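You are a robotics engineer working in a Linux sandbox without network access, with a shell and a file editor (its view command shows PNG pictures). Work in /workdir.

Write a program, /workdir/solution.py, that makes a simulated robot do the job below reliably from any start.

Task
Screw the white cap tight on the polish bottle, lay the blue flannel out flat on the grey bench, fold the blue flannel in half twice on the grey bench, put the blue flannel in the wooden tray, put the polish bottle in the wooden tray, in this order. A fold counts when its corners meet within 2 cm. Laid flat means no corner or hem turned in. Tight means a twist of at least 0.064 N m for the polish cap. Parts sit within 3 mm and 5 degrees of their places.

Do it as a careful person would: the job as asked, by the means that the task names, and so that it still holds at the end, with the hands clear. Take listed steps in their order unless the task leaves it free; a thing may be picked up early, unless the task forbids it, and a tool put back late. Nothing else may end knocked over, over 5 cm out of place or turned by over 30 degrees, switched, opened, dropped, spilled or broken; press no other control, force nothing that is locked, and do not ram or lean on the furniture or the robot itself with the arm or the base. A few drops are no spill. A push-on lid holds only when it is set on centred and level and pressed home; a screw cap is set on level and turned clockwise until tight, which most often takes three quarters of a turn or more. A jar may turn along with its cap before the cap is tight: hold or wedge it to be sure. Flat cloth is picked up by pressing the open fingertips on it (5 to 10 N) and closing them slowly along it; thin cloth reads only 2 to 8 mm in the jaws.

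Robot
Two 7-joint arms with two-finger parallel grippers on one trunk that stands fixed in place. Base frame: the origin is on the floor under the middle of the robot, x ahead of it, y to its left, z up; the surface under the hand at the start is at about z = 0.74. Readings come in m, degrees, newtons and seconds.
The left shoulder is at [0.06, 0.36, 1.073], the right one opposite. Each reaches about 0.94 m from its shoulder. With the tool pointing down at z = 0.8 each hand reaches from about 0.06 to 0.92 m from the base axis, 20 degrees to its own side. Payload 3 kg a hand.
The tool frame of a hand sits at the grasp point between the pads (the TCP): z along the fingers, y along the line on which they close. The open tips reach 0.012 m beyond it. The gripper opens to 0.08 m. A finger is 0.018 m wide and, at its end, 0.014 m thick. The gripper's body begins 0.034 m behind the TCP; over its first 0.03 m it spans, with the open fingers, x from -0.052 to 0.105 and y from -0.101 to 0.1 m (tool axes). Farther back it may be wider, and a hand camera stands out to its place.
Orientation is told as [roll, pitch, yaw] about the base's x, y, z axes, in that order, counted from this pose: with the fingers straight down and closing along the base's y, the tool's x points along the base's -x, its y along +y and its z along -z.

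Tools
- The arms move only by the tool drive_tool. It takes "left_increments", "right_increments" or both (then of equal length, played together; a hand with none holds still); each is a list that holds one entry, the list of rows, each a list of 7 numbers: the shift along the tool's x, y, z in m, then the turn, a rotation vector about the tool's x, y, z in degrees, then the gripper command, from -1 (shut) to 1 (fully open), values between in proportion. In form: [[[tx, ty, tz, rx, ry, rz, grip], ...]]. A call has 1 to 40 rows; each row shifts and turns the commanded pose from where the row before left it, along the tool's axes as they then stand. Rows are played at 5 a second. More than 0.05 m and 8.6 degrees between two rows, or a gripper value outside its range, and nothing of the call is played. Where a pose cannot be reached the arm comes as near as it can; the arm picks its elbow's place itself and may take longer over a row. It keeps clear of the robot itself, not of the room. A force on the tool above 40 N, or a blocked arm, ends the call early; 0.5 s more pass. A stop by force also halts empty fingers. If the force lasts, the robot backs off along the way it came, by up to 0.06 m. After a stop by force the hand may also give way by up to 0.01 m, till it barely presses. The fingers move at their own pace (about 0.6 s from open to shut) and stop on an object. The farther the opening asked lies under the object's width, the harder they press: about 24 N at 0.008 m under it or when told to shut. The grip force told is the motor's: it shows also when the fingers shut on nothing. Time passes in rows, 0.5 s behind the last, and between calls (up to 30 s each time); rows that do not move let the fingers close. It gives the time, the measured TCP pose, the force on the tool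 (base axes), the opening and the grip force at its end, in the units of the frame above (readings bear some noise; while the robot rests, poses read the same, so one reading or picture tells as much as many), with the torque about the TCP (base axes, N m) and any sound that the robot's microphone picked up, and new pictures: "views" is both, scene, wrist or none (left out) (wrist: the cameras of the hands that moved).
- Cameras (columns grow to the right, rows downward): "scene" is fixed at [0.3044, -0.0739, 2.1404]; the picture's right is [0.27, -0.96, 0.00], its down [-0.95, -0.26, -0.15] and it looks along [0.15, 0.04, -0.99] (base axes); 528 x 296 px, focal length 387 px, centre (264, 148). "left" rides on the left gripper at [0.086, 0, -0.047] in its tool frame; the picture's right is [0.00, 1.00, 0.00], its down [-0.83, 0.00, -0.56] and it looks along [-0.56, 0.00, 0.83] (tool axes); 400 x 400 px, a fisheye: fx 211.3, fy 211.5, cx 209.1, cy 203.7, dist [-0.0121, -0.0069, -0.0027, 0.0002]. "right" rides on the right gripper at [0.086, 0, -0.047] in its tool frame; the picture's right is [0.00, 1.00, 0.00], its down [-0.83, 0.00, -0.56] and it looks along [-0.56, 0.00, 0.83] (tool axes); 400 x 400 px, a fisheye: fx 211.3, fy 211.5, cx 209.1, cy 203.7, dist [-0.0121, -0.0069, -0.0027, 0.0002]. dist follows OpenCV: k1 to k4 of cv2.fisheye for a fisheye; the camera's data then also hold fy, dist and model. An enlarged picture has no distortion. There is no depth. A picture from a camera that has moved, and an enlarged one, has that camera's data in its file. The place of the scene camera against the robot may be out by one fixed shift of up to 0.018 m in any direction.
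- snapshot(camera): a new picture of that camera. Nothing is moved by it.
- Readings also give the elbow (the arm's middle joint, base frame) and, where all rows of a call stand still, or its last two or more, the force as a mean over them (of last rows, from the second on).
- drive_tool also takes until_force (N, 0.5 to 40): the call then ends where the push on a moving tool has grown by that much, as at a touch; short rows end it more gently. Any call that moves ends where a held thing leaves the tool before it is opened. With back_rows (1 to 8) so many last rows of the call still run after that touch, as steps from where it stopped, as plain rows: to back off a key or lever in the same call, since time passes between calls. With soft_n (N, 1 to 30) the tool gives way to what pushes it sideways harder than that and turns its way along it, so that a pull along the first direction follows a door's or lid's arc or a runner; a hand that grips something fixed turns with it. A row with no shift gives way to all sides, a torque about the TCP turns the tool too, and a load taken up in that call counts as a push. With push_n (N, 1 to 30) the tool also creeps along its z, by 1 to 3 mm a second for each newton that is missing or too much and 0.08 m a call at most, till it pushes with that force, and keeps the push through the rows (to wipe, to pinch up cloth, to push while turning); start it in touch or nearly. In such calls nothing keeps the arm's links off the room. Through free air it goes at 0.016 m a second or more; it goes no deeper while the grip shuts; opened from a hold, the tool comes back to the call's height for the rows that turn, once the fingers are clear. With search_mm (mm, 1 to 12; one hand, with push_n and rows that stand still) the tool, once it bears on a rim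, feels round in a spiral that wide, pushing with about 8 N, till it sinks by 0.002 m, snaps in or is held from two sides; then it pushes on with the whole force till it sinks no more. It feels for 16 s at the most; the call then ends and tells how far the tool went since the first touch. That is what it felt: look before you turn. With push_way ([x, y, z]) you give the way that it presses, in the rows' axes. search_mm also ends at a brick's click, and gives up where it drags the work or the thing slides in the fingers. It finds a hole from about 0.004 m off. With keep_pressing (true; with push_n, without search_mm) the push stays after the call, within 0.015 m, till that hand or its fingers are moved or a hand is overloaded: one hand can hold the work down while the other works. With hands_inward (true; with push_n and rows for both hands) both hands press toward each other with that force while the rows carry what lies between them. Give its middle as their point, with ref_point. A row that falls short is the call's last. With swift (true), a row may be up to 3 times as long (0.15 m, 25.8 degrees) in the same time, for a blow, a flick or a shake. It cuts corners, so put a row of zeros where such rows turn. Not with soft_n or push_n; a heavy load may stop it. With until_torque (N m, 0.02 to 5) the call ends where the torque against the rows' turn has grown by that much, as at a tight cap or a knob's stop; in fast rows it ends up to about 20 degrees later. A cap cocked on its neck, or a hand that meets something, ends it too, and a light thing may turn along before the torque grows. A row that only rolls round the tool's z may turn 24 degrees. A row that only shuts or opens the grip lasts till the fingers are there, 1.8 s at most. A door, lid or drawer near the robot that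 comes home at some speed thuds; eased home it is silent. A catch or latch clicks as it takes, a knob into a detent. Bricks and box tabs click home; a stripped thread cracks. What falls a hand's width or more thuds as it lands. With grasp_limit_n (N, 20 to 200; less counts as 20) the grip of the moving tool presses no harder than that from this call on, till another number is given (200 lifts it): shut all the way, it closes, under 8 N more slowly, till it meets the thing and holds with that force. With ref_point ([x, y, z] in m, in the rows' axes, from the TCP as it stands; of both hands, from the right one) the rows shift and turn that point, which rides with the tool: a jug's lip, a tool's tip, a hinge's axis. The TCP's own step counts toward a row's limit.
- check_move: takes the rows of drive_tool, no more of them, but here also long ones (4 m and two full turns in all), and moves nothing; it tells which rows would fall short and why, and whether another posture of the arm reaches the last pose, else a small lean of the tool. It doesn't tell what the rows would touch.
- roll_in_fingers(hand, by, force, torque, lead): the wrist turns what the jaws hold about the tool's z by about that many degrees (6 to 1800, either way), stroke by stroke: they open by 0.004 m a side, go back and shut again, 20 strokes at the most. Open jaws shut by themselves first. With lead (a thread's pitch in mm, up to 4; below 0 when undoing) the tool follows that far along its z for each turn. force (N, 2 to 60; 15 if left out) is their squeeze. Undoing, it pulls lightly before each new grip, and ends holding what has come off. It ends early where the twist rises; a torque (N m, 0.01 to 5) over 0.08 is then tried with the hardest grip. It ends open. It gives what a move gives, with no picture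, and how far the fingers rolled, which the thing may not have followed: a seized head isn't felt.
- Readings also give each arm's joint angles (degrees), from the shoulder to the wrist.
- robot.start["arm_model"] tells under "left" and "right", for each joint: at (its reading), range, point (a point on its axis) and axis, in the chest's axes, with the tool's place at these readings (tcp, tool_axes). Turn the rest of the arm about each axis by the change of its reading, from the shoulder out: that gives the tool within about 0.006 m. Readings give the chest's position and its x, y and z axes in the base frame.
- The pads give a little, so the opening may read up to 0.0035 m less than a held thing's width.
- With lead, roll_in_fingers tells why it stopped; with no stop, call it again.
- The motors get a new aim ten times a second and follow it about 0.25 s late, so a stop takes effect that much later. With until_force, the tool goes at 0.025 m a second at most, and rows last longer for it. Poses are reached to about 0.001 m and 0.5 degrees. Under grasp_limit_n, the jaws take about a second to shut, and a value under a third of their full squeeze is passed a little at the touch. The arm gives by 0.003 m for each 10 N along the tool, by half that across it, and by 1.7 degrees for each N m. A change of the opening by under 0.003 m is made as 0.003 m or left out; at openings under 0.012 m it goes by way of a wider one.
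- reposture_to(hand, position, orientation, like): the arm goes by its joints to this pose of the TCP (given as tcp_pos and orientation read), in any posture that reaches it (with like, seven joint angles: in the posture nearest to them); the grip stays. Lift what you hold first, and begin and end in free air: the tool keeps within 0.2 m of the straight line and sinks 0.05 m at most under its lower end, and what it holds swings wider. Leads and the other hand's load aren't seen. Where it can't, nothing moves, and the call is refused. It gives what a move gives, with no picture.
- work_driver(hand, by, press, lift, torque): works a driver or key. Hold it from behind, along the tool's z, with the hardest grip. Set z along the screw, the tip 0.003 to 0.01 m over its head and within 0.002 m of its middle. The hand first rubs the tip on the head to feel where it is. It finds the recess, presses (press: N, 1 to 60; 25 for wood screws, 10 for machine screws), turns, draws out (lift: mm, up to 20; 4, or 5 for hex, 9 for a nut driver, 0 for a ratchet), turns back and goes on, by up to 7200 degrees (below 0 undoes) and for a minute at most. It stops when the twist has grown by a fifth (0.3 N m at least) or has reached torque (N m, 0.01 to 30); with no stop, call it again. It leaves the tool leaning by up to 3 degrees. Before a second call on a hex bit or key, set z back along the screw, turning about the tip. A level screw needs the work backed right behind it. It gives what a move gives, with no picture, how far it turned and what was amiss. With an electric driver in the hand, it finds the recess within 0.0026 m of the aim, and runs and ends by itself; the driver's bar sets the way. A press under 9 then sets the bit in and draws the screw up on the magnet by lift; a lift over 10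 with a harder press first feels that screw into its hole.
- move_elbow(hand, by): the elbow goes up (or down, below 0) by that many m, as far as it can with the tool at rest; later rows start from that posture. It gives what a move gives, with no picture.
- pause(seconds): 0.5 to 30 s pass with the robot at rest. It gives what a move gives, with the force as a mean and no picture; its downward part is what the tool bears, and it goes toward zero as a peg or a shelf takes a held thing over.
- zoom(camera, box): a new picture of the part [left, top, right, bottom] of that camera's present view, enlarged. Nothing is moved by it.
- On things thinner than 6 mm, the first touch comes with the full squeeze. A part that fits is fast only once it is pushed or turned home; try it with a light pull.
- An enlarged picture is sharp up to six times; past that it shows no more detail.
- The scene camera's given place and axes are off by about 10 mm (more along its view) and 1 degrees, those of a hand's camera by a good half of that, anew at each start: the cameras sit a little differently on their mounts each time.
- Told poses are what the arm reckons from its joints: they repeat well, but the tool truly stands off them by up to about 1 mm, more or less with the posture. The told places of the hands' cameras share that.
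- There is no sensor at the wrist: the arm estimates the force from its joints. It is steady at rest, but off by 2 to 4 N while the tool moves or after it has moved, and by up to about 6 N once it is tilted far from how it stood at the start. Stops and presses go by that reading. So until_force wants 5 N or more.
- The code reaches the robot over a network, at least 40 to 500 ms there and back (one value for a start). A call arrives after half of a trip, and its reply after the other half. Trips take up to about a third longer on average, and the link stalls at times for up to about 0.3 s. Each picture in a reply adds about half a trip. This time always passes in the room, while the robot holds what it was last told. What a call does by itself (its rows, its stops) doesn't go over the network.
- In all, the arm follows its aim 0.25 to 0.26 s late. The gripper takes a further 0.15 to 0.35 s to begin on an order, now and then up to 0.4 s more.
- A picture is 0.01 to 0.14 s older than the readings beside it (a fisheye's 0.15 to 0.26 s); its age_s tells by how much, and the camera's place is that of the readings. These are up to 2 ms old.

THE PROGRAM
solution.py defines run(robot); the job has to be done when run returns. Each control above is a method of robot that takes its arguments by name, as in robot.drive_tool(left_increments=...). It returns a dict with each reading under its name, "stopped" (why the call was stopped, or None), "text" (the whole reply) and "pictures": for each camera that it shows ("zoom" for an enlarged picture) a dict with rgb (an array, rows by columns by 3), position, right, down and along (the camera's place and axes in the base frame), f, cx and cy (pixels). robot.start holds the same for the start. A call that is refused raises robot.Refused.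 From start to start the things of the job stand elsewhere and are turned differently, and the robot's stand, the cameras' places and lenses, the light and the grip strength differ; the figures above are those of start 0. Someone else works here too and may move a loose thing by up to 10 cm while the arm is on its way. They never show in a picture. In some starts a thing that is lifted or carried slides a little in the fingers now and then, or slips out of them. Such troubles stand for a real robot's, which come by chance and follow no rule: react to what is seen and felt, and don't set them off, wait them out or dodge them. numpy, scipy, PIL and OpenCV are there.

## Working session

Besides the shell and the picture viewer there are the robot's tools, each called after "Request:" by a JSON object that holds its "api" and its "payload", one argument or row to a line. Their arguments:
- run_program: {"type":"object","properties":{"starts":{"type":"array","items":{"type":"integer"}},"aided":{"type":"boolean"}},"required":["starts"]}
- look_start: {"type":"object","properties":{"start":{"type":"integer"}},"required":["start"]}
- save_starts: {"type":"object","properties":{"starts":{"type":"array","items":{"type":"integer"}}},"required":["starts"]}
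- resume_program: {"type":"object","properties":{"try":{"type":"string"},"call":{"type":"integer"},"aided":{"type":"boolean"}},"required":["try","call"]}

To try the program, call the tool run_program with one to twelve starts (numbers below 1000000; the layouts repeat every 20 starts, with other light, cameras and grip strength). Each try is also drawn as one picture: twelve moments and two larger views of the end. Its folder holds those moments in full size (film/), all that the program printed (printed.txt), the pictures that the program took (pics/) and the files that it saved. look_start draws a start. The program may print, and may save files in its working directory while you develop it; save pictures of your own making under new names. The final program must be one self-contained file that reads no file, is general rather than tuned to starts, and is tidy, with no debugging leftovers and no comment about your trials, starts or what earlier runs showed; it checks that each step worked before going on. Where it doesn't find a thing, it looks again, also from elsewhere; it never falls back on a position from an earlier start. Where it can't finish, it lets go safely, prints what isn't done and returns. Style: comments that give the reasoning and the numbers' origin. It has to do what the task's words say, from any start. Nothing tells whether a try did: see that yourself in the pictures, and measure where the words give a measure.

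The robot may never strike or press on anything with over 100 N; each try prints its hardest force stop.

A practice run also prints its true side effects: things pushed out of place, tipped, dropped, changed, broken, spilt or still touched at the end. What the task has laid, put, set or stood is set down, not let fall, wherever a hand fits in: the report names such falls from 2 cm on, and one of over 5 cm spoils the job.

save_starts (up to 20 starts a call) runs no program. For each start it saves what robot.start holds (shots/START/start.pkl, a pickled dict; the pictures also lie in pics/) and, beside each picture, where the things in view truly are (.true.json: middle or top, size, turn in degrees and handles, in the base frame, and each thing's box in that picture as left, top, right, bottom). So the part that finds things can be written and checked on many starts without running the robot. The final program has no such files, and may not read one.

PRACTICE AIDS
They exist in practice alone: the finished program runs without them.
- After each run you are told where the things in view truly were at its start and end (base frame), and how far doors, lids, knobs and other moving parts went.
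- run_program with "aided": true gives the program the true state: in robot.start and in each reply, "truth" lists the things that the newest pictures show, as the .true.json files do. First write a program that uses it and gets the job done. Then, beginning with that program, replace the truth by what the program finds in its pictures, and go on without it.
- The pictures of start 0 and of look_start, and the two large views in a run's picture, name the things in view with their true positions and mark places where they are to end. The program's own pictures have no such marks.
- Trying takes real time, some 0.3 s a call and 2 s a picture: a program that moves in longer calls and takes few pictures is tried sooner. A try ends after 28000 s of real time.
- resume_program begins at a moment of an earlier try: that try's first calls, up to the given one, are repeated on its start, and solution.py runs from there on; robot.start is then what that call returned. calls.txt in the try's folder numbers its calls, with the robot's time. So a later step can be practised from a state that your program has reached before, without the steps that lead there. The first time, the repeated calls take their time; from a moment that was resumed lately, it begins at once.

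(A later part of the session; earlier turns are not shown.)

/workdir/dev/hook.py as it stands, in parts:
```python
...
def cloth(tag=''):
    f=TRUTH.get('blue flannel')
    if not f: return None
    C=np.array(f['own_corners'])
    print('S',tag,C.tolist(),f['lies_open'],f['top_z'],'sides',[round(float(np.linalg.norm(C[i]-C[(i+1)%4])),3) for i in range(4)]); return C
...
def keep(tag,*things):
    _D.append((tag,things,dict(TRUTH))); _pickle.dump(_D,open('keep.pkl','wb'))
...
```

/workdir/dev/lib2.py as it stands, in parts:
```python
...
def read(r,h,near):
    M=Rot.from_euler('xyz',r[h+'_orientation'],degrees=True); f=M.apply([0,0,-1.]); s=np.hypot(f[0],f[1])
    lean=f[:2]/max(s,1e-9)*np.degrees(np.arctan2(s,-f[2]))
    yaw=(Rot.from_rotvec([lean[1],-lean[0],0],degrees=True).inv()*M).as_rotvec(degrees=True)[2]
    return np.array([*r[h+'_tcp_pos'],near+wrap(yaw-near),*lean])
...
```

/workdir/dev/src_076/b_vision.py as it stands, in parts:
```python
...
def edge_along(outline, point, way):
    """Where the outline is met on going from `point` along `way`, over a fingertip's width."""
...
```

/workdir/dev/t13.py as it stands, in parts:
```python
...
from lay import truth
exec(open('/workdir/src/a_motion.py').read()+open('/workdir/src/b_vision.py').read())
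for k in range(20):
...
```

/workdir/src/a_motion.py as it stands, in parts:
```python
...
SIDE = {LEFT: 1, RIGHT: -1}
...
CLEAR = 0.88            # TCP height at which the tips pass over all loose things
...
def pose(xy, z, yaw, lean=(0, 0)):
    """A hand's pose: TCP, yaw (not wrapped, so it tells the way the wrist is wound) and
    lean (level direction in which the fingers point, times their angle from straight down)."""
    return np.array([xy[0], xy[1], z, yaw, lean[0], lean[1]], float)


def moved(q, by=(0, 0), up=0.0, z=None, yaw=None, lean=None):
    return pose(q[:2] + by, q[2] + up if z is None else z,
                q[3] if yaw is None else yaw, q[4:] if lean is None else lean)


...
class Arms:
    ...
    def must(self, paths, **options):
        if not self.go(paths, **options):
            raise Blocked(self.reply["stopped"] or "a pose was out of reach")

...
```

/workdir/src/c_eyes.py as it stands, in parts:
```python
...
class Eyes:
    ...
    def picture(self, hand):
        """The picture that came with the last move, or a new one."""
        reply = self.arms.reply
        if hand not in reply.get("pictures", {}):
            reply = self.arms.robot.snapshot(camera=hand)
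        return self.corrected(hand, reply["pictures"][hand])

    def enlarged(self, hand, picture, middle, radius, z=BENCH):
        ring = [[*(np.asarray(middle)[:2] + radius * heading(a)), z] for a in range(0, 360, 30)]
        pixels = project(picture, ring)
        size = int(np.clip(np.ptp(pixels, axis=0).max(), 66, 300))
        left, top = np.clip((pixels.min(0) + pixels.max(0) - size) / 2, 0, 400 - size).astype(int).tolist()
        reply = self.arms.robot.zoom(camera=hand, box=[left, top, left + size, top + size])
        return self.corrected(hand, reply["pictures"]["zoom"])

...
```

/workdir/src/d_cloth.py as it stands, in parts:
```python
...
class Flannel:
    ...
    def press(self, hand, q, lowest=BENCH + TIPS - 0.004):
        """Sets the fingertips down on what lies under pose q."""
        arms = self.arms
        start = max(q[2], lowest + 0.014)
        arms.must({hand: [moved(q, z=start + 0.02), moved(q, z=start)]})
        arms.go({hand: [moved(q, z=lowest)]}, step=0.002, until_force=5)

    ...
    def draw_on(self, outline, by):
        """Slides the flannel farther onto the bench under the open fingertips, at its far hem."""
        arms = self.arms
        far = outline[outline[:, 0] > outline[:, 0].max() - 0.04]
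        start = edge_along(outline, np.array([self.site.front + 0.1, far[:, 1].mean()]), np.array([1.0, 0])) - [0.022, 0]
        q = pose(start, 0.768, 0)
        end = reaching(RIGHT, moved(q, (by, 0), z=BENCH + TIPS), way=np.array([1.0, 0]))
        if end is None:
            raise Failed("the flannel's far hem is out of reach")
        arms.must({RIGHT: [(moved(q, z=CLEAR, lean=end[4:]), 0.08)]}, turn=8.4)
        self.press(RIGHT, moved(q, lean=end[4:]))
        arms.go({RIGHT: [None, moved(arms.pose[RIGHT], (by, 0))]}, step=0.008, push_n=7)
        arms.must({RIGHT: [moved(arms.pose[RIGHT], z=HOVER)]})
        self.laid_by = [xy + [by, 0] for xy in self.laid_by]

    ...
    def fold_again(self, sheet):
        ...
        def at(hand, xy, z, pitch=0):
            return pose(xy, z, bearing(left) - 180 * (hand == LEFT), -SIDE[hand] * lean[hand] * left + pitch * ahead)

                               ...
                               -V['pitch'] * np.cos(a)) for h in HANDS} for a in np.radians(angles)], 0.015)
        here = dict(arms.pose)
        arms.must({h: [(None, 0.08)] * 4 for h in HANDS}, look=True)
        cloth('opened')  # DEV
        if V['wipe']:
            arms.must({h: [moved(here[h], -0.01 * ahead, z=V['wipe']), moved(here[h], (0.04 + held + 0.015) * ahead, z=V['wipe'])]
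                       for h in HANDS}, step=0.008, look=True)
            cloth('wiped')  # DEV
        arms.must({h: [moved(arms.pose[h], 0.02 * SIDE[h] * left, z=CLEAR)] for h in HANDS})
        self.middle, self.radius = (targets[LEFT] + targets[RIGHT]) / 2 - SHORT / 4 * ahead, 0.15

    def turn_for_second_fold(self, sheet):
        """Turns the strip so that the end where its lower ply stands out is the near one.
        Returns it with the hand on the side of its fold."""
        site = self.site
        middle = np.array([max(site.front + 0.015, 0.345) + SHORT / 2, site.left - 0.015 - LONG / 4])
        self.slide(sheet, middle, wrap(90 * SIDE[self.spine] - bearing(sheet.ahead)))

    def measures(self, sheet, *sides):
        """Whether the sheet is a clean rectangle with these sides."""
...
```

```bash
cd /workdir; python3 - <<'EOF'
D='src/d_cloth.py'; A='src/a_motion.py'
def sub(f,a,b):
    s=open(f).read(); assert s.count(a)==1,(f,a,s.count(a)); open(f,'w').write(s.replace(a,b))
sub(D,'''        far = outline[outline[:, 0] > outline[:, 0].max() - 0.04]
        start = edge_along(outline, np.array([self.site.front + 0.1, far[:, 1].mean()]), np.array([1.0, 0])) - [0.022, 0]
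        q = pose(start, 0.768, 0)
''','''        far = outline[outline[:, 0] > outline[:, 0].max() - 0.04]
        start = far[np.abs(far[:, 1] - far[:, 1].mean()) < 0.02].max(0, initial=0) if False else None
''')
sub(D,'''        start = far[np.abs(far[:, 1] - far[:, 1].mean()) < 0.02].max(0, initial=0) if False else None
''','''        y = far[:, 1].mean()
        q = pose((outline[np.abs(outline[:, 1] - y) < 0.005, 0].max() - 0.022, y), 0.768, 0)
''')
sub(D,"lean=end[4:]), 0.08)]}, turn=8.4)","lean=end[4:]), 0.08 * (np.ptp(far[:, 1]) > 0.15))]}, turn=8.4)")
sub(D,"under the open fingertips, at its far hem","under the fingertips, at its far hem")
sub(D,'''        arms.must({h: [moved(arms.pose[h], 0.02 * SIDE[h] * left, z=CLEAR)] for h in HANDS})
        self.middle, self.radius = (targets''','''        arms.must({h: [moved(arms.pose[h], 0.02 * SIDE[h] * left, z=CLEAR)] for h in HANDS})
        # the top ply's corner, which was in the jaws, stands up till it is pressed down
        q = at(free, targets[free] - 0.018 * (ahead + SIDE[free] * left), 0.78)
        arms.must({free: [(moved(q, z=0.86), 0.0)]}, look=True)
        keep('free', self.eyes.enlarged(free, self.eyes.picture(free), targets[free], 0.05), self.eyes.white[free], targets[free], ahead, SIDE[free] * left)  # DEV
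        self.press(free, q)
        arms.must({free: [moved(q, z=0.86)]}, look=True)  # DEV
        keep('free', self.eyes.enlarged(free, self.eyes.picture(free), targets[free], 0.05), self.eyes.white[free], targets[free], ahead, SIDE[free] * left)  # DEV
        cloth('dabbed')  # DEV
        arms.must({free: [moved(q, z=CLEAR)]})
        self.middle, self.radius = (targets''')
EOF
sh dev/mk.sh; for s in 0 12 13; do python3 dev/mock.py $s FAILED Not '# trouble' | head -8; done; cat dev/st.py
```

```text
0 t=409

12 t=432

13 t=391

# compact summary: corner offsets (mm) from their mean, and the largest distance
import sys,glob,re,numpy as np,ast
for f in sorted(glob.glob('/workdir/runs/'+sys.argv[1]+'/log.txt'),key=lambda f:int(f.split('start')[-1].split('/')[0])):
    print('==',f.split('/')[-2]); L=open(f).read().split('\n')
    for i,l in enumerate(L):
        m=re.match(r'S (\w+) (\[\[.*\]\]) (\S+) (\S+)',l)
        if m and re.match(sys.argv[2],m[1]):
            C=np.array(ast.literal_eval(m[2]))*1000; D=np.linalg.norm(C[:,None]-C[None],axis=-1); v=lambda d:'(%d,%d)'%tuple(np.round(d[:2]))
            if float(m[3])>0.7: s='sides %d %d %d %d'%(D[0,1],D[1,2],D[2,3],D[3,0])
            elif D.max()>250: s='0-3 %s 1-2 %s'%(v(C[0]-C[3]),v(C[1]-C[2]))
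            else: s=' '.join(v(c-C[3]) for c in C[:3])+' at %s MAX %d'%(v(C[3]),D.max())
            print(' %-7s %s top%d z%s %s'%(m[1],m[3],1000*float(m[4])-740,','.join('%d'%z for z in C[:,2]-739.5),s),*re.findall(r' (w\d+\.\d)',L[i-1]))
        elif l.startswith(('FAILED',)) or (l.startswith('#') and len(sys.argv)>3 and re.search(sys.argv[3],l)): print(' ',l[:160])
        elif 'out of reach,' in l or 'above 40' in l: print(' ',l[:70], l[l.find('(row'):][:90])
```

Request:
{"api": "run_program", "payload": {
  "starts": [1012,1013,1014,1015,1016,1017,1018,1019,1006,1011,1005,1007],
  "aided": true
}}

```text
start 1012: the program ran to its end; ended at 842 s after 400 calls; force stops 0; side effects: none; picture: runs/080_start1012/film.png
truly, at the start (base frame, m): polish bottle middle [0.501, 0.05, 0.792], turned -123.0 degrees; polish cap middle [0.529, -0.101, 0.748], turned -112.0 degrees; blue flannel middle [0.675, -0.376, 0.76], its own corners [[0.578, -0.386, 0.741], [0.66, -0.435, 0.752], [0.844, -0.366, 0.741], [0.605, -0.249, 0.741]], 31% lying open; grey bench top [0.845, 0.118, 0.74], turned -90.0 degrees; care tray top [0.751, 0.013, 0.745], turned -85.0 degrees; orange patch plug middle [0.513, 0.222, 0.746], turned -160.0 degrees; white power plug middle [0.563, 0.181, 0.745], turned -168.0 degrees; black power plug middle [0.613, 0.188, 0.745], turned -170.0 degrees; blue patch plug middle [0.463, 0.305, 0.746], turned -162.0 degrees; white power lead middle [0.563, 0.29, 0.742]; orange patch lead middle [0.513, 0.325, 0.743]; black power lead middle [0.613, 0.34, 0.742]; white power plug middle [0.563, 0.399, 0.745], turned -167.0 degrees; orange patch plug middle [0.513, 0.428, 0.746], turned -160.0 degrees; wooden tray middle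 [0.751, 0.013, 0.752], turned -85.0 degrees
truly, at the end (base frame, m): polish bottle middle [0.494, 0.084, 0.792], turned -85.0 degrees; polish cap middle [0.494, 0.084, 0.84], turned 119.0 degrees; blue flannel middle [0.714, -0.287, 0.744], its own corners [[0.642, -0.386, 0.743], [0.643, -0.379, 0.745], [0.66, -0.385, 0.754], [0.646, -0.383, 0.741]], 26% lying open; grey bench top [0.845, 0.118, 0.74], turned -90.0 degrees; care tray top [0.751, 0.013, 0.745], turned -85.0 degrees; blue patch plug middle [0.463, 0.665, 0.746], turned -162.0 degrees; orange patch lead middle [0.513, 0.645, 0.743]; orange patch plug middle [0.513, 0.542, 0.746], turned -160.0 degrees; blue patch lead middle [0.463, 0.485, 0.743]; black power lead middle [0.563, 0.63, 0.742]; black power plug middle [0.563, 0.478, 0.745], turned -170.0 degrees; orange patch plug middle [0.513, 0.428, 0.746], turned -160.0 degrees; white power plug middle [0.613, 0.571, 0.745], turned -168.0 degrees; white power lead middle [0.613, 0.68, 0.742]; black power plug middle [0.613, 0.492, 0.745], turned -170.0 degrees; white power plug middle [0.563, 0.399, 0.745], turned -167.0 degrees

start 1013: the program ran to its end; ended at 812 s after 365 calls; force stops 5, the hardest at 40 N; side effects: none; picture: runs/080_start1013/film.png
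truly, at the start (base frame, m): polish bottle middle [0.458, 0.246, 0.792], turned 60.0 degrees; polish cap middle [0.437, -0.029, 0.748], turned 97.0 degrees; blue flannel middle [0.611, -0.256, 0.762], its own corners [[0.509, -0.25, 0.741], [0.598, -0.299, 0.741], [0.744, -0.275, 0.742], [0.568, -0.139, 0.742]], 26% lying open; grey bench top [0.845, 0.218, 0.74], turned -90.0 degrees; care tray top [0.723, 0.083, 0.745], turned -85.0 degrees; orange patch plug middle [0.513, 0.322, 0.746], turned -160.0 degrees; white power plug middle [0.563, 0.281, 0.745], turned -168.0 degrees; black power plug middle [0.613, 0.288, 0.745], turned -170.0 degrees; white power lead middle [0.563, 0.39, 0.742]; blue patch plug middle [0.463, 0.405, 0.746], turned -162.0 degrees; orange patch lead middle [0.513, 0.425, 0.743]; black power lead middle [0.613, 0.44, 0.742]; white power plug middle [0.563, 0.499, 0.745], turned -167.0 degrees; orange patch plug middle [0.513, 0.528, 0.746], turned -160.0 degrees
truly, at the end (base frame, m): polish bottle middle [0.799, 0.12, 0.797], turned 102.0 degrees; polish cap middle [0.799, 0.12, 0.845], turned -11.0 degrees; blue flannel middle [0.676, 0.06, 0.75], its own corners [[0.761, -0.029, 0.746], [0.727, -0.021, 0.762], [0.758, -0.027, 0.757], [0.755, -0.028, 0.75]], 25% lying open; grey bench top [0.845, 0.218, 0.74], turned -90.0 degrees; care tray top [0.73, 0.065, 0.745], turned -86.0 degrees; wooden tray middle [0.73, 0.065, 0.752], turned -86.0 degrees; black power plug middle [0.613, 0.288, 0.745], turned -170.0 degrees; white power plug middle [0.563, 0.281, 0.745], turned -168.0 degrees; red wire reel middle [1.165, 0.085, 0.765], turned -90.0 degrees; black power lead middle [0.613, 0.44, 0.742]; yellow wire reel middle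 [1.195, -0.015, 0.765], turned -90.0 degrees

start 1014: the program ran to its end; ended at 724 s after 276 calls; force stops 0; side effects: none; picture: runs/080_start1014/film.png
truly, at the start (base frame, m): polish bottle middle [0.339, -0.012, 0.792], turned -171.0 degrees; polish cap middle [0.35, 0.172, 0.748], turned 135.0 degrees; blue flannel middle [0.538, -0.293, 0.763], its own corners [[0.432, -0.298, 0.742], [0.521, -0.297, 0.741], [0.703, -0.276, 0.741], [0.468, -0.177, 0.741]], 30% lying open; grey bench top [0.695, 0.168, 0.74], turned -90.0 degrees; care tray top [0.559, 0.051, 0.745], turned -82.0 degrees; wooden tray middle [0.559, 0.051, 0.752], turned -82.0 degrees; black power plug middle [0.463, 0.238, 0.745], turned -170.0 degrees; white power plug middle [0.413, 0.231, 0.745], turned -168.0 degrees
truly, at the end (base frame, m): polish bottle middle [0.326, 0.113, 0.792], turned -146.0 degrees; polish cap middle [0.326, 0.113, 0.84], turned 95.0 degrees; blue flannel middle [0.536, -0.254, 0.744], its own corners [[0.474, -0.354, 0.743], [0.48, -0.363, 0.751], [0.486, -0.361, 0.753], [0.477, -0.351, 0.741]], 27% lying open; grey bench top [0.695, 0.168, 0.74], turned -90.0 degrees; care tray top [0.559, 0.051, 0.745], turned -82.0 degrees; orange patch plug middle [0.363, 0.592, 0.746], turned -160.0 degrees; orange patch lead middle [0.363, 0.695, 0.743]; black power lead middle [0.413, 0.68, 0.742]; blue patch plug middle [0.313, 0.715, 0.746], turned -162.0 degrees; white power plug middle [0.463, 0.621, 0.745], turned -168.0 degrees; blue patch lead middle [0.313, 0.535, 0.743]; black power plug middle [0.413, 0.528, 0.745], turned -170.0 degrees; black power plug middle [0.463, 0.542, 0.745], turned -170.0 degrees; orange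 patch plug middle [0.363, 0.478, 0.746], turned -160.0 degrees; white power lead middle [0.463, 0.73, 0.742]; orange patch plug middle [0.363, 0.798, 0.746], turned -160.0 degrees

start 1015: the program ran to its end; ended at 761 s after 314 calls; force stops 0; side effects: none; picture: runs/080_start1015/film.png
truly, at the start (base frame, m): polish bottle middle [0.301, -0.013, 0.792], turned 111.0 degrees; polish cap middle [0.374, 0.247, 0.748], turned 87.0 degrees; blue flannel middle [0.481, -0.213, 0.761], its own corners [[0.385, -0.225, 0.741], [0.477, -0.272, 0.741], [0.612, -0.255, 0.744], [0.468, -0.115, 0.741]], 29% lying open; grey bench top [0.695, 0.268, 0.74], turned -90.0 degrees; care tray top [0.609, 0.136, 0.745], turned -97.0 degrees; wooden tray middle [0.609, 0.136, 0.752], turned -97.0 degrees; black power plug middle [0.463, 0.338, 0.745], turned -170.0 degrees; white power plug middle [0.413, 0.331, 0.745], turned -168.0 degrees; orange patch plug middle [0.363, 0.372, 0.746], turned -160.0 degrees; white power lead middle [0.413, 0.44, 0.742]; black power lead middle [0.463, 0.49, 0.742]
truly, at the end (base frame, m): polish bottle middle [0.366, 0.239, 0.792], turned 164.0 degrees; polish cap middle [0.366, 0.239, 0.84], turned -49.0 degrees; blue flannel middle [0.523, -0.153, 0.744], its own corners [[0.446, -0.242, 0.757], [0.438, -0.235, 0.741], [0.437, -0.237, 0.745], [0.437, -0.236, 0.746]], 26% lying open; grey bench top [0.695, 0.268, 0.74], turned -90.0 degrees; care tray top [0.609, 0.136, 0.745], turned -97.0 degrees; orange patch plug middle [0.363, 0.578, 0.746], turned -160.0 degrees; black power plug middle [0.413, 0.628, 0.745], turned -170.0 degrees; blue patch lead middle [0.313, 0.635, 0.743]; orange patch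 plug middle [0.363, 0.692, 0.746], turned -160.0 degrees; white power plug middle [0.413, 0.549, 0.745], turned -167.0 degrees; black power plug middle [0.463, 0.642, 0.745], turned -170.0 degrees; white power plug middle [0.463, 0.721, 0.745], turned -168.0 degrees; orange patch lead middle [0.363, 0.475, 0.743]; blue patch plug middle [0.313, 0.455, 0.746], turned -162.0 degrees; black power lead middle [0.463, 0.49, 0.742]; black power lead middle [0.413, 0.78, 0.742]

start 1016: the program ran to its end; ended at 524 s after 231 calls; force stops 0; side effects: none; picture: runs/080_start1016/film.png
truly, at the start (base frame, m): polish bottle middle [0.49, 0.028, 0.792], turned -33.0 degrees; polish cap middle [0.463, -0.165, 0.748], turned 167.0 degrees; blue flannel middle [0.707, -0.456, 0.761], its own corners [[0.611, -0.439, 0.741], [0.69, -0.506, 0.741], [0.854, -0.495, 0.741], [0.699, -0.363, 0.741]], 30% lying open; grey bench top [0.845, 0.018, 0.74], turned -90.0 degrees; care tray top [0.701, -0.092, 0.745], turned -92.0 degrees; orange patch plug middle [0.513, 0.122, 0.746], turned -160.0 degrees; white power plug middle [0.563, 0.081, 0.745], turned -168.0 degrees; black power plug middle [0.613, 0.088, 0.745], turned -170.0 degrees; white power lead middle [0.563, 0.19, 0.742]; blue patch plug middle [0.463, 0.205, 0.746], turned -162.0 degrees; orange patch lead middle [0.513, 0.225, 0.743]; black power lead middle [0.613, 0.24, 0.742]; white power plug middle [0.563, 0.299, 0.745], turned -167.0 degrees; orange patch plug middle [0.513, 0.328, 0.746], turned -160.0 degrees; wooden tray middle [0.701, -0.092, 0.752], turned -92.0 degrees
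truly, at the end (base frame, m): polish bottle middle [0.499, 0.038, 0.792], turned 22.0 degrees; polish cap middle [0.499, 0.038, 0.84], turned 57.0 degrees; blue flannel middle [0.63, -0.416, 0.741], its own corners [[0.826, -0.567, 0.749], [0.823, -0.264, 0.741], [0.427, -0.263, 0.744], [0.434, -0.572, 0.741]], 99% lying open; grey bench top [0.845, 0.018, 0.74], turned -90.0 degrees; care tray top [0.705, -0.089, 0.745], turned -92.0 degrees; blue patch plug middle [0.463, 0.565, 0.746], turned -162.0 degrees; orange patch plug middle [0.513, 0.648, 0.746], turned -160.0 degrees; orange patch lead middle [0.513, 0.545, 0.743]; black power lead middle [0.563, 0.53, 0.742]; orange patch plug middle [0.513, 0.442, 0.746], turned -160.0 degrees; blue patch lead middle [0.463, 0.385, 0.743]; white power lead middle [0.613, 0.58, 0.742]; white power plug middle [0.613, 0.689, 0.745], turned -167.0 degrees; white power plug middle [0.613, 0.471, 0.745], turned -168.0 degrees; black power plug middle [0.563, 0.378, 0.745], turned -170.0 degrees; orange patch plug middle [0.513, 0.328, 0.746], turned -160.0 degrees

start 1017: the program ran to its end; ended at 515 s after 178 calls; force stops 0; side effects: none; picture: runs/080_start1017/film.png
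truly, at the start (base frame, m): polish bottle middle [0.34, 0.04, 0.792], turned -111.0 degrees; polish cap middle [0.374, -0.279, 0.748], turned -169.0 degrees; blue flannel middle [0.497, -0.387, 0.76], its own corners [[0.417, -0.353, 0.741], [0.493, -0.399, 0.741], [0.645, -0.44, 0.741], [0.486, -0.247, 0.744]], 30% lying open; grey bench top [0.695, 0.068, 0.74], turned -90.0 degrees; care tray top [0.634, -0.026, 0.745], turned -91.0 degrees; black power plug middle [0.463, 0.138, 0.745], turned -170.0 degrees; white power plug middle [0.413, 0.131, 0.745], turned -168.0 degrees; orange patch plug middle [0.363, 0.172, 0.746], turned -160.0 degrees; wooden tray middle [0.634, -0.026, 0.752], turned -91.0 degrees; white power lead middle [0.413, 0.24, 0.742]; black power lead middle [0.463, 0.29, 0.742]; orange patch lead middle [0.363, 0.275, 0.743]; blue patch plug middle [0.313, 0.255, 0.746], turned -162.0 degrees; white power plug middle [0.413, 0.349, 0.745], turned -167.0 degrees; orange patch plug middle [0.363, 0.378, 0.746], turned -160.0 degrees
truly, at the end (base frame, m): polish bottle middle [0.706, 0.026, 0.797], turned -87.0 degrees; polish cap middle [0.706, 0.026, 0.845], turned 50.0 degrees; blue flannel middle [0.574, -0.027, 0.75], its own corners [[0.491, -0.111, 0.749], [0.492, -0.106, 0.75], [0.501, -0.109, 0.761], [0.505, -0.135, 0.752]], 27% lying open; grey bench top [0.695, 0.068, 0.74], turned -90.0 degrees; care tray top [0.634, -0.026, 0.745], turned -91.0 degrees; wooden tray middle [0.634, -0.026, 0.752], turned -91.0 degrees; red wire reel middle [1.015, -0.065, 0.765], turned -90.0 degrees; yellow wire reel middle [1.045, -0.165, 0.765], turned -90.0 degrees; tailpiece middle [0.625, -0.815, 0.747], turned -94.0 degrees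; black power plug middle [0.463, 0.138, 0.745], turned -170.0 degrees; saddle bridge middle [0.625, -0.88, 0.746], turned -85.0 degrees; white power plug middle [0.413, 0.131, 0.745], turned -168.0 degrees; wiring chart middle [0.834, 0.435, 0.948], turned -90.0 degrees

start 1018: the program ran to its end; ended at 633 s after 236 calls; force stops 0; side effects: none; picture: runs/080_start1018/film.png
truly, at the start (base frame, m): polish bottle middle [0.486, 0.027, 0.792], turned 108.0 degrees; polish cap middle [0.472, 0.155, 0.748], turned -35.0 degrees; blue flannel middle [0.658, -0.278, 0.761], its own corners [[0.556, -0.257, 0.741], [0.629, -0.322, 0.745], [0.807, -0.307, 0.741], [0.613, -0.148, 0.741]], 30% lying open; grey bench top [0.795, 0.168, 0.74], turned -90.0 degrees; care tray top [0.728, 0.034, 0.745], turned -91.0 degrees; white power plug middle [0.513, 0.231, 0.745], turned -168.0 degrees; black power plug middle [0.563, 0.238, 0.745], turned -170.0 degrees; orange patch plug middle [0.463, 0.272, 0.746], turned -160.0 degrees; white power lead middle [0.513, 0.34, 0.742]; orange patch lead middle [0.463, 0.375, 0.743]; blue patch plug middle [0.413, 0.355, 0.746], turned -162.0 degrees; wooden tray middle [0.728, 0.034, 0.752], turned -91.0 degrees; black power lead middle [0.563, 0.39, 0.742]; white power plug middle [0.513, 0.449, 0.745], turned -167.0 degrees
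truly, at the end (base frame, m): polish bottle middle [0.465, 0.12, 0.792], turned 143.0 degrees; polish cap middle [0.465, 0.12, 0.84], turned -173.0 degrees; blue flannel middle [0.645, -0.245, 0.746], its own corners [[0.551, -0.326, 0.747], [0.554, -0.312, 0.748], [0.561, -0.307, 0.758], [0.558, -0.326, 0.742]], 25% lying open; grey bench top [0.795, 0.168, 0.74], turned -90.0 degrees; care tray top [0.728, 0.034, 0.745], turned -91.0 degrees; blue patch plug middle [0.413, 0.715, 0.746], turned -162.0 degrees; orange patch plug middle [0.463, 0.592, 0.746], turned -160.0 degrees; blue patch lead middle [0.413, 0.535, 0.743]; orange patch lead middle [0.463, 0.695, 0.743]; black power lead middle [0.513, 0.68, 0.742]; black power plug middle [0.513, 0.528, 0.745], turned -170.0 degrees; orange patch plug middle [0.463, 0.478, 0.746], turned -160.0 degrees; orange patch plug middle [0.463, 0.798, 0.746], turned -160.0 degrees; white power plug middle [0.563, 0.621, 0.745], turned -168.0 degrees; black power plug middle [0.563, 0.542, 0.745], turned -170.0 degrees; white power plug middle [0.513, 0.449, 0.745], turned -167.0 degrees

start 1019: the program ran to its end; ended at 630 s after 244 calls; force stops 1, the hardest at 40 N; side effects: none; picture: runs/080_start1019/film.png
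truly, at the start (base frame, m): polish bottle middle [0.439, -0.214, 0.792], turned 175.0 degrees; polish cap middle [0.428, 0.15, 0.748], turned 65.0 degrees; blue flannel middle [0.679, -0.339, 0.762], its own corners [[0.573, -0.322, 0.741], [0.671, -0.38, 0.741], [0.821, -0.379, 0.741], [0.64, -0.197, 0.741]], 27% lying open; grey bench top [0.795, 0.118, 0.74], turned -90.0 degrees; care tray top [0.619, -0.018, 0.745], turned -91.0 degrees; white power plug middle [0.513, 0.181, 0.745], turned -168.0 degrees; black power plug middle [0.563, 0.188, 0.745], turned -170.0 degrees; orange patch plug middle [0.463, 0.222, 0.746], turned -160.0 degrees; white power lead middle [0.513, 0.29, 0.742]; wooden tray middle [0.619, -0.018, 0.752], turned -91.0 degrees; orange patch lead middle [0.463, 0.325, 0.743]; blue patch plug middle [0.413, 0.305, 0.746], turned -162.0 degrees; black power lead middle [0.563, 0.34, 0.742]; white power plug middle [0.513, 0.399, 0.745], turned -167.0 degrees; orange patch plug middle [0.463, 0.428, 0.746], turned -160.0 degrees
truly, at the end (base frame, m): polish bottle middle [0.411, 0.067, 0.792], turned -146.0 degrees; polish cap middle [0.411, 0.067, 0.84], turned -101.0 degrees; blue flannel middle [0.555, -0.314, 0.745], its own corners [[0.623, -0.409, 0.759], [0.626, -0.405, 0.743], [0.632, -0.403, 0.741], [0.604, -0.409, 0.757]], 27% lying open; grey bench top [0.795, 0.118, 0.74], turned -90.0 degrees; care tray top [0.619, -0.018, 0.745], turned -91.0 degrees; blue patch plug middle [0.413, 0.665, 0.746], turned -162.0 degrees; orange patch lead middle [0.463, 0.645, 0.743]; orange patch plug middle [0.463, 0.542, 0.746], turned -160.0 degrees; blue patch lead middle [0.413, 0.485, 0.743]; orange patch plug middle [0.463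, 0.748, 0.746], turned -160.0 degrees; black power lead middle [0.513, 0.63, 0.742]; white power plug middle [0.563, 0.571, 0.745], turned -168.0 degrees; black power plug middle [0.513, 0.478, 0.745], turned -170.0 degrees; white power lead middle [0.563, 0.68, 0.742]; orange patch plug middle [0.463, 0.428, 0.746], turned -160.0 degrees; black power plug middle [0.563, 0.492, 0.745], turned -170.0 degrees

start 1006: the program ran to its end; ended at 824 s after 364 calls; force stops 4, the hardest at 40 N; side effects: none; picture: runs/080_start1006/film.png
truly, at the start (base frame, m): polish bottle middle [0.388, -0.249, 0.792], turned -69.0 degrees; polish cap middle [0.295, 0.136, 0.748], turned -64.0 degrees; blue flannel middle [0.446, -0.411, 0.761], its own corners [[0.353, -0.383, 0.741], [0.434, -0.452, 0.741], [0.58, -0.476, 0.741], [0.445, -0.323, 0.742]], 27% lying open; grey bench top [0.695, 0.068, 0.74], turned -90.0 degrees; care tray top [0.507, -0.062, 0.745], turned -84.0 degrees; white power plug middle [0.413, 0.131, 0.745], turned -168.0 degrees; black power plug middle [0.463, 0.138, 0.745], turned -170.0 degrees; orange patch plug middle [0.363, 0.172, 0.746], turned -160.0 degrees; wooden tray middle [0.507, -0.062, 0.752], turned -84.0 degrees; white power lead middle [0.413, 0.24, 0.742]; blue patch plug middle [0.313, 0.255, 0.746], turned -162.0 degrees; orange patch lead middle [0.363, 0.275, 0.743]; black power lead middle [0.463, 0.29, 0.742]
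truly, at the end (base frame, m): polish bottle middle [0.301, 0.011, 0.792], turned -6.0 degrees; polish cap middle [0.301, 0.011, 0.84], turned 128.0 degrees; blue flannel middle [0.492, -0.368, 0.746], its own corners [[0.593, -0.439, 0.741], [0.494, -0.435, 0.748], [0.585, -0.437, 0.77], [0.564, -0.438, 0.743]], 25% lying open; grey bench top [0.695, 0.068, 0.74], turned -90.0 degrees; care tray top [0.518, -0.068, 0.745], turned -82.0 degrees; blue patch plug middle [0.313, 0.615, 0.746], turned -162.0 degrees; orange patch lead middle [0.363, 0.595, 0.743]; orange patch plug middle [0.363, 0.698, 0.746], turned -160.0 degrees; black power lead middle [0.413, 0.58, 0.742]; white power lead middle [0.463, 0.63, 0.742]; orange patch plug middle [0.363, 0.492, 0.746], turned -160.0 degrees; blue patch lead middle [0.313, 0.435, 0.743]; orange patch plug middle [0.363, 0.378, 0.746], turned -160.0 degrees; white power plug middle [0.413, 0.349, 0.745], turned -167.0 degrees; pedalboard middle [0.606, 0.435, 0.78], turned -90.0 degrees; orange patch lead middle [0.363, 0.275, 0.743]

start 1011: the program ran to its end; ended at 969 s after 415 calls; force stops 5, the hardest at 40 N; side effects: none; picture: runs/080_start1011/film.png
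truly, at the start (base frame, m): polish bottle middle [0.545, -0.062, 0.792], turned 104.0 degrees; polish cap middle [0.501, 0.181, 0.748], turned 133.0 degrees; blue flannel middle [0.633, -0.283, 0.763], its own corners [[0.533, -0.324, 0.741], [0.627, -0.351, 0.742], [0.698, -0.316, 0.786], [0.608, -0.183, 0.741]], 24% lying open; grey bench top [0.845, 0.218, 0.74], turned -90.0 degrees; care tray top [0.766, 0.106, 0.745], turned -79.0 degrees; white power plug middle [0.563, 0.281, 0.745], turned -168.0 degrees; orange patch plug middle [0.513, 0.322, 0.746], turned -160.0 degrees; black power plug middle [0.613, 0.288, 0.745], turned -170.0 degrees
truly, at the end (base frame, m): polish bottle middle [0.832, 0.17, 0.797], turned 133.0 degrees; polish cap middle [0.832, 0.17, 0.845], turned -38.0 degrees; blue flannel middle [0.711, 0.094, 0.75], its own corners [[0.647, -0.01, 0.755], [0.661, -0.014, 0.748], [0.656, -0.015, 0.746], [0.681, 0.0, 0.764]], 27% lying open; grey bench top [0.845, 0.218, 0.74], turned -90.0 degrees; care tray top [0.766, 0.106, 0.745], turned -79.0 degrees; wooden tray middle [0.766, 0.106, 0.752], turned -79.0 degrees; black power plug middle [0.613, 0.288, 0.745], turned -170.0 degrees; white power plug middle [0.563, 0.281, 0.745], turned -168.0 degrees; red wire reel middle [1.165, 0.085, 0.765], turned -90.0 degrees; white power lead middle [0.563, 0.39, 0.742]; black power lead middle [0.613, 0.44, 0.742]; orange patch plug middle [0.513, 0.322, 0.746], turned -160.0 degrees; wiring chart middle [0.984, 0.585, 0.948], turned -90.0 degrees

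start 1005: the program ran to its end; ended at 463 s after 196 calls; force stops 0; side effects: none; picture: runs/080_start1005/film.png
truly, at the start (base frame, m): polish bottle middle [0.4, 0.237, 0.792], turned 36.0 degrees; polish cap middle [0.41, 0.013, 0.748], turned 6.0 degrees; blue flannel middle [0.506, -0.22, 0.761], its own corners [[0.414, -0.228, 0.741], [0.495, -0.26, 0.741], [0.653, -0.213, 0.742], [0.443, -0.087, 0.741]], 26% lying open; grey bench top [0.695, 0.268, 0.74], turned -90.0 degrees; care tray top [0.633, 0.154, 0.745], turned -90.0 degrees; black power plug middle [0.463, 0.338, 0.745], turned -170.0 degrees; wooden tray middle [0.633, 0.154, 0.752], turned -90.0 degrees; black power lead middle [0.463, 0.49, 0.742]; white power plug middle [0.413, 0.331, 0.745], turned -168.0 degrees; wiring chart middle [0.833, 0.635, 0.948], turned -90.0 degrees; white power lead middle [0.413, 0.44, 0.742]; orange patch plug middle [0.363, 0.372, 0.746], turned -160.0 degrees; pedalboard middle [0.606, 0.635, 0.78], turned -90.0 degrees
truly, at the end (base frame, m): polish bottle middle [0.704, 0.202, 0.797], turned 93.0 degrees; polish cap middle [0.704, 0.202, 0.845], turned -104.0 degrees; blue flannel middle [0.575, 0.151, 0.749], its own corners [[0.493, 0.06, 0.753], [0.504, 0.063, 0.764], [0.506, 0.059, 0.762], [0.501, 0.057, 0.746]], 26% lying open; grey bench top [0.695, 0.268, 0.74], turned -90.0 degrees; care tray top [0.633, 0.154, 0.745], turned -90.0 degrees; wooden tray middle [0.633, 0.154, 0.752], turned -90.0 degrees; red wire reel middle [1.015, 0.135, 0.765], turned -90.0 degrees; yellow wire reel middle [1.045, 0.035, 0.765], turned -90.0 degrees; saddle bridge middle [0.625, -0.68, 0.746], turned -85.0 degrees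; tailpiece middle [0.625, -0.615, 0.747], turned -94.0 degrees; pickup ring middle [0.745, -0.678, 0.744], turned -92.0 degrees

start 1007: the program ran to its end; ended at 1026 s after 436 calls; force stops 0; side effects: none; picture: runs/080_start1007/film.png
truly, at the start (base frame, m): polish bottle middle [0.481, -0.01, 0.792], turned -101.0 degrees; polish cap middle [0.36, 0.113, 0.748], turned 0.0 degrees; blue flannel middle [0.601, -0.403, 0.761], its own corners [[0.482, -0.393, 0.741], [0.585, -0.449, 0.741], [0.736, -0.438, 0.741], [0.574, -0.265, 0.741]], 28% lying open; grey bench top [0.745, 0.118, 0.74], turned -90.0 degrees; care tray top [0.717, 0.012, 0.745], turned -79.0 degrees; black power plug middle [0.513, 0.188, 0.745], turned -170.0 degrees; white power plug middle [0.463, 0.181, 0.745], turned -168.0 degrees; black power lead middle [0.513, 0.34, 0.742]; white power lead middle [0.463, 0.29, 0.742]; orange patch plug middle [0.413, 0.222, 0.746], turned -160.0 degrees; wooden tray middle [0.717, 0.012, 0.752], turned -79.0 degrees; orange patch lead middle [0.413, 0.325, 0.743]; white power plug middle [0.463, 0.399, 0.745], turned -167.0 degrees; pedalboard middle [0.656, 0.485, 0.78], turned -90.0 degrees; blue patch plug middle [0.363, 0.305, 0.746], turned -162.0 degrees; orange patch plug middle [0.413, 0.428, 0.746], turned -160.0 degrees
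truly, at the end (base frame, m): polish bottle middle [0.424, 0.066, 0.792], turned -53.0 degrees; polish cap middle [0.424, 0.066, 0.84], turned -151.0 degrees; blue flannel middle [0.861, -0.214, 0.744], its own corners [[0.976, -0.251, 0.741], [0.949, -0.26, 0.758], [0.975, -0.251, 0.749], [0.969, -0.255, 0.747]], 26% lying open; grey bench top [0.745, 0.118, 0.74], turned -90.0 degrees; care tray top [0.846, 0.063, 0.745], turned -52.0 degrees; blue patch plug middle [0.363, 0.665, 0.746], turned -162.0 degrees; orange patch lead middle [0.413, 0.645, 0.743]; orange patch plug middle [0.413, 0.542, 0.746], turned -160.0 degrees; black power lead middle [0.463, 0.63, 0.742]; orange patch plug middle [0.413, 0.748, 0.746], turned -160.0 degrees; blue patch lead middle [0.363, 0.485, 0.743]; white power plug middle [0.513, 0.571, 0.745], turned -168.0 degrees; white power lead middle [0.513, 0.68, 0.742]; black power plug middle [0.463, 0.478, 0.745], turned -170.0 degrees; black power plug middle [0.463, 0.782, 0.745], turned -170.0 degrees; black power plug middle [0.513, 0.492, 0.745], turned -170.0 degrees
```

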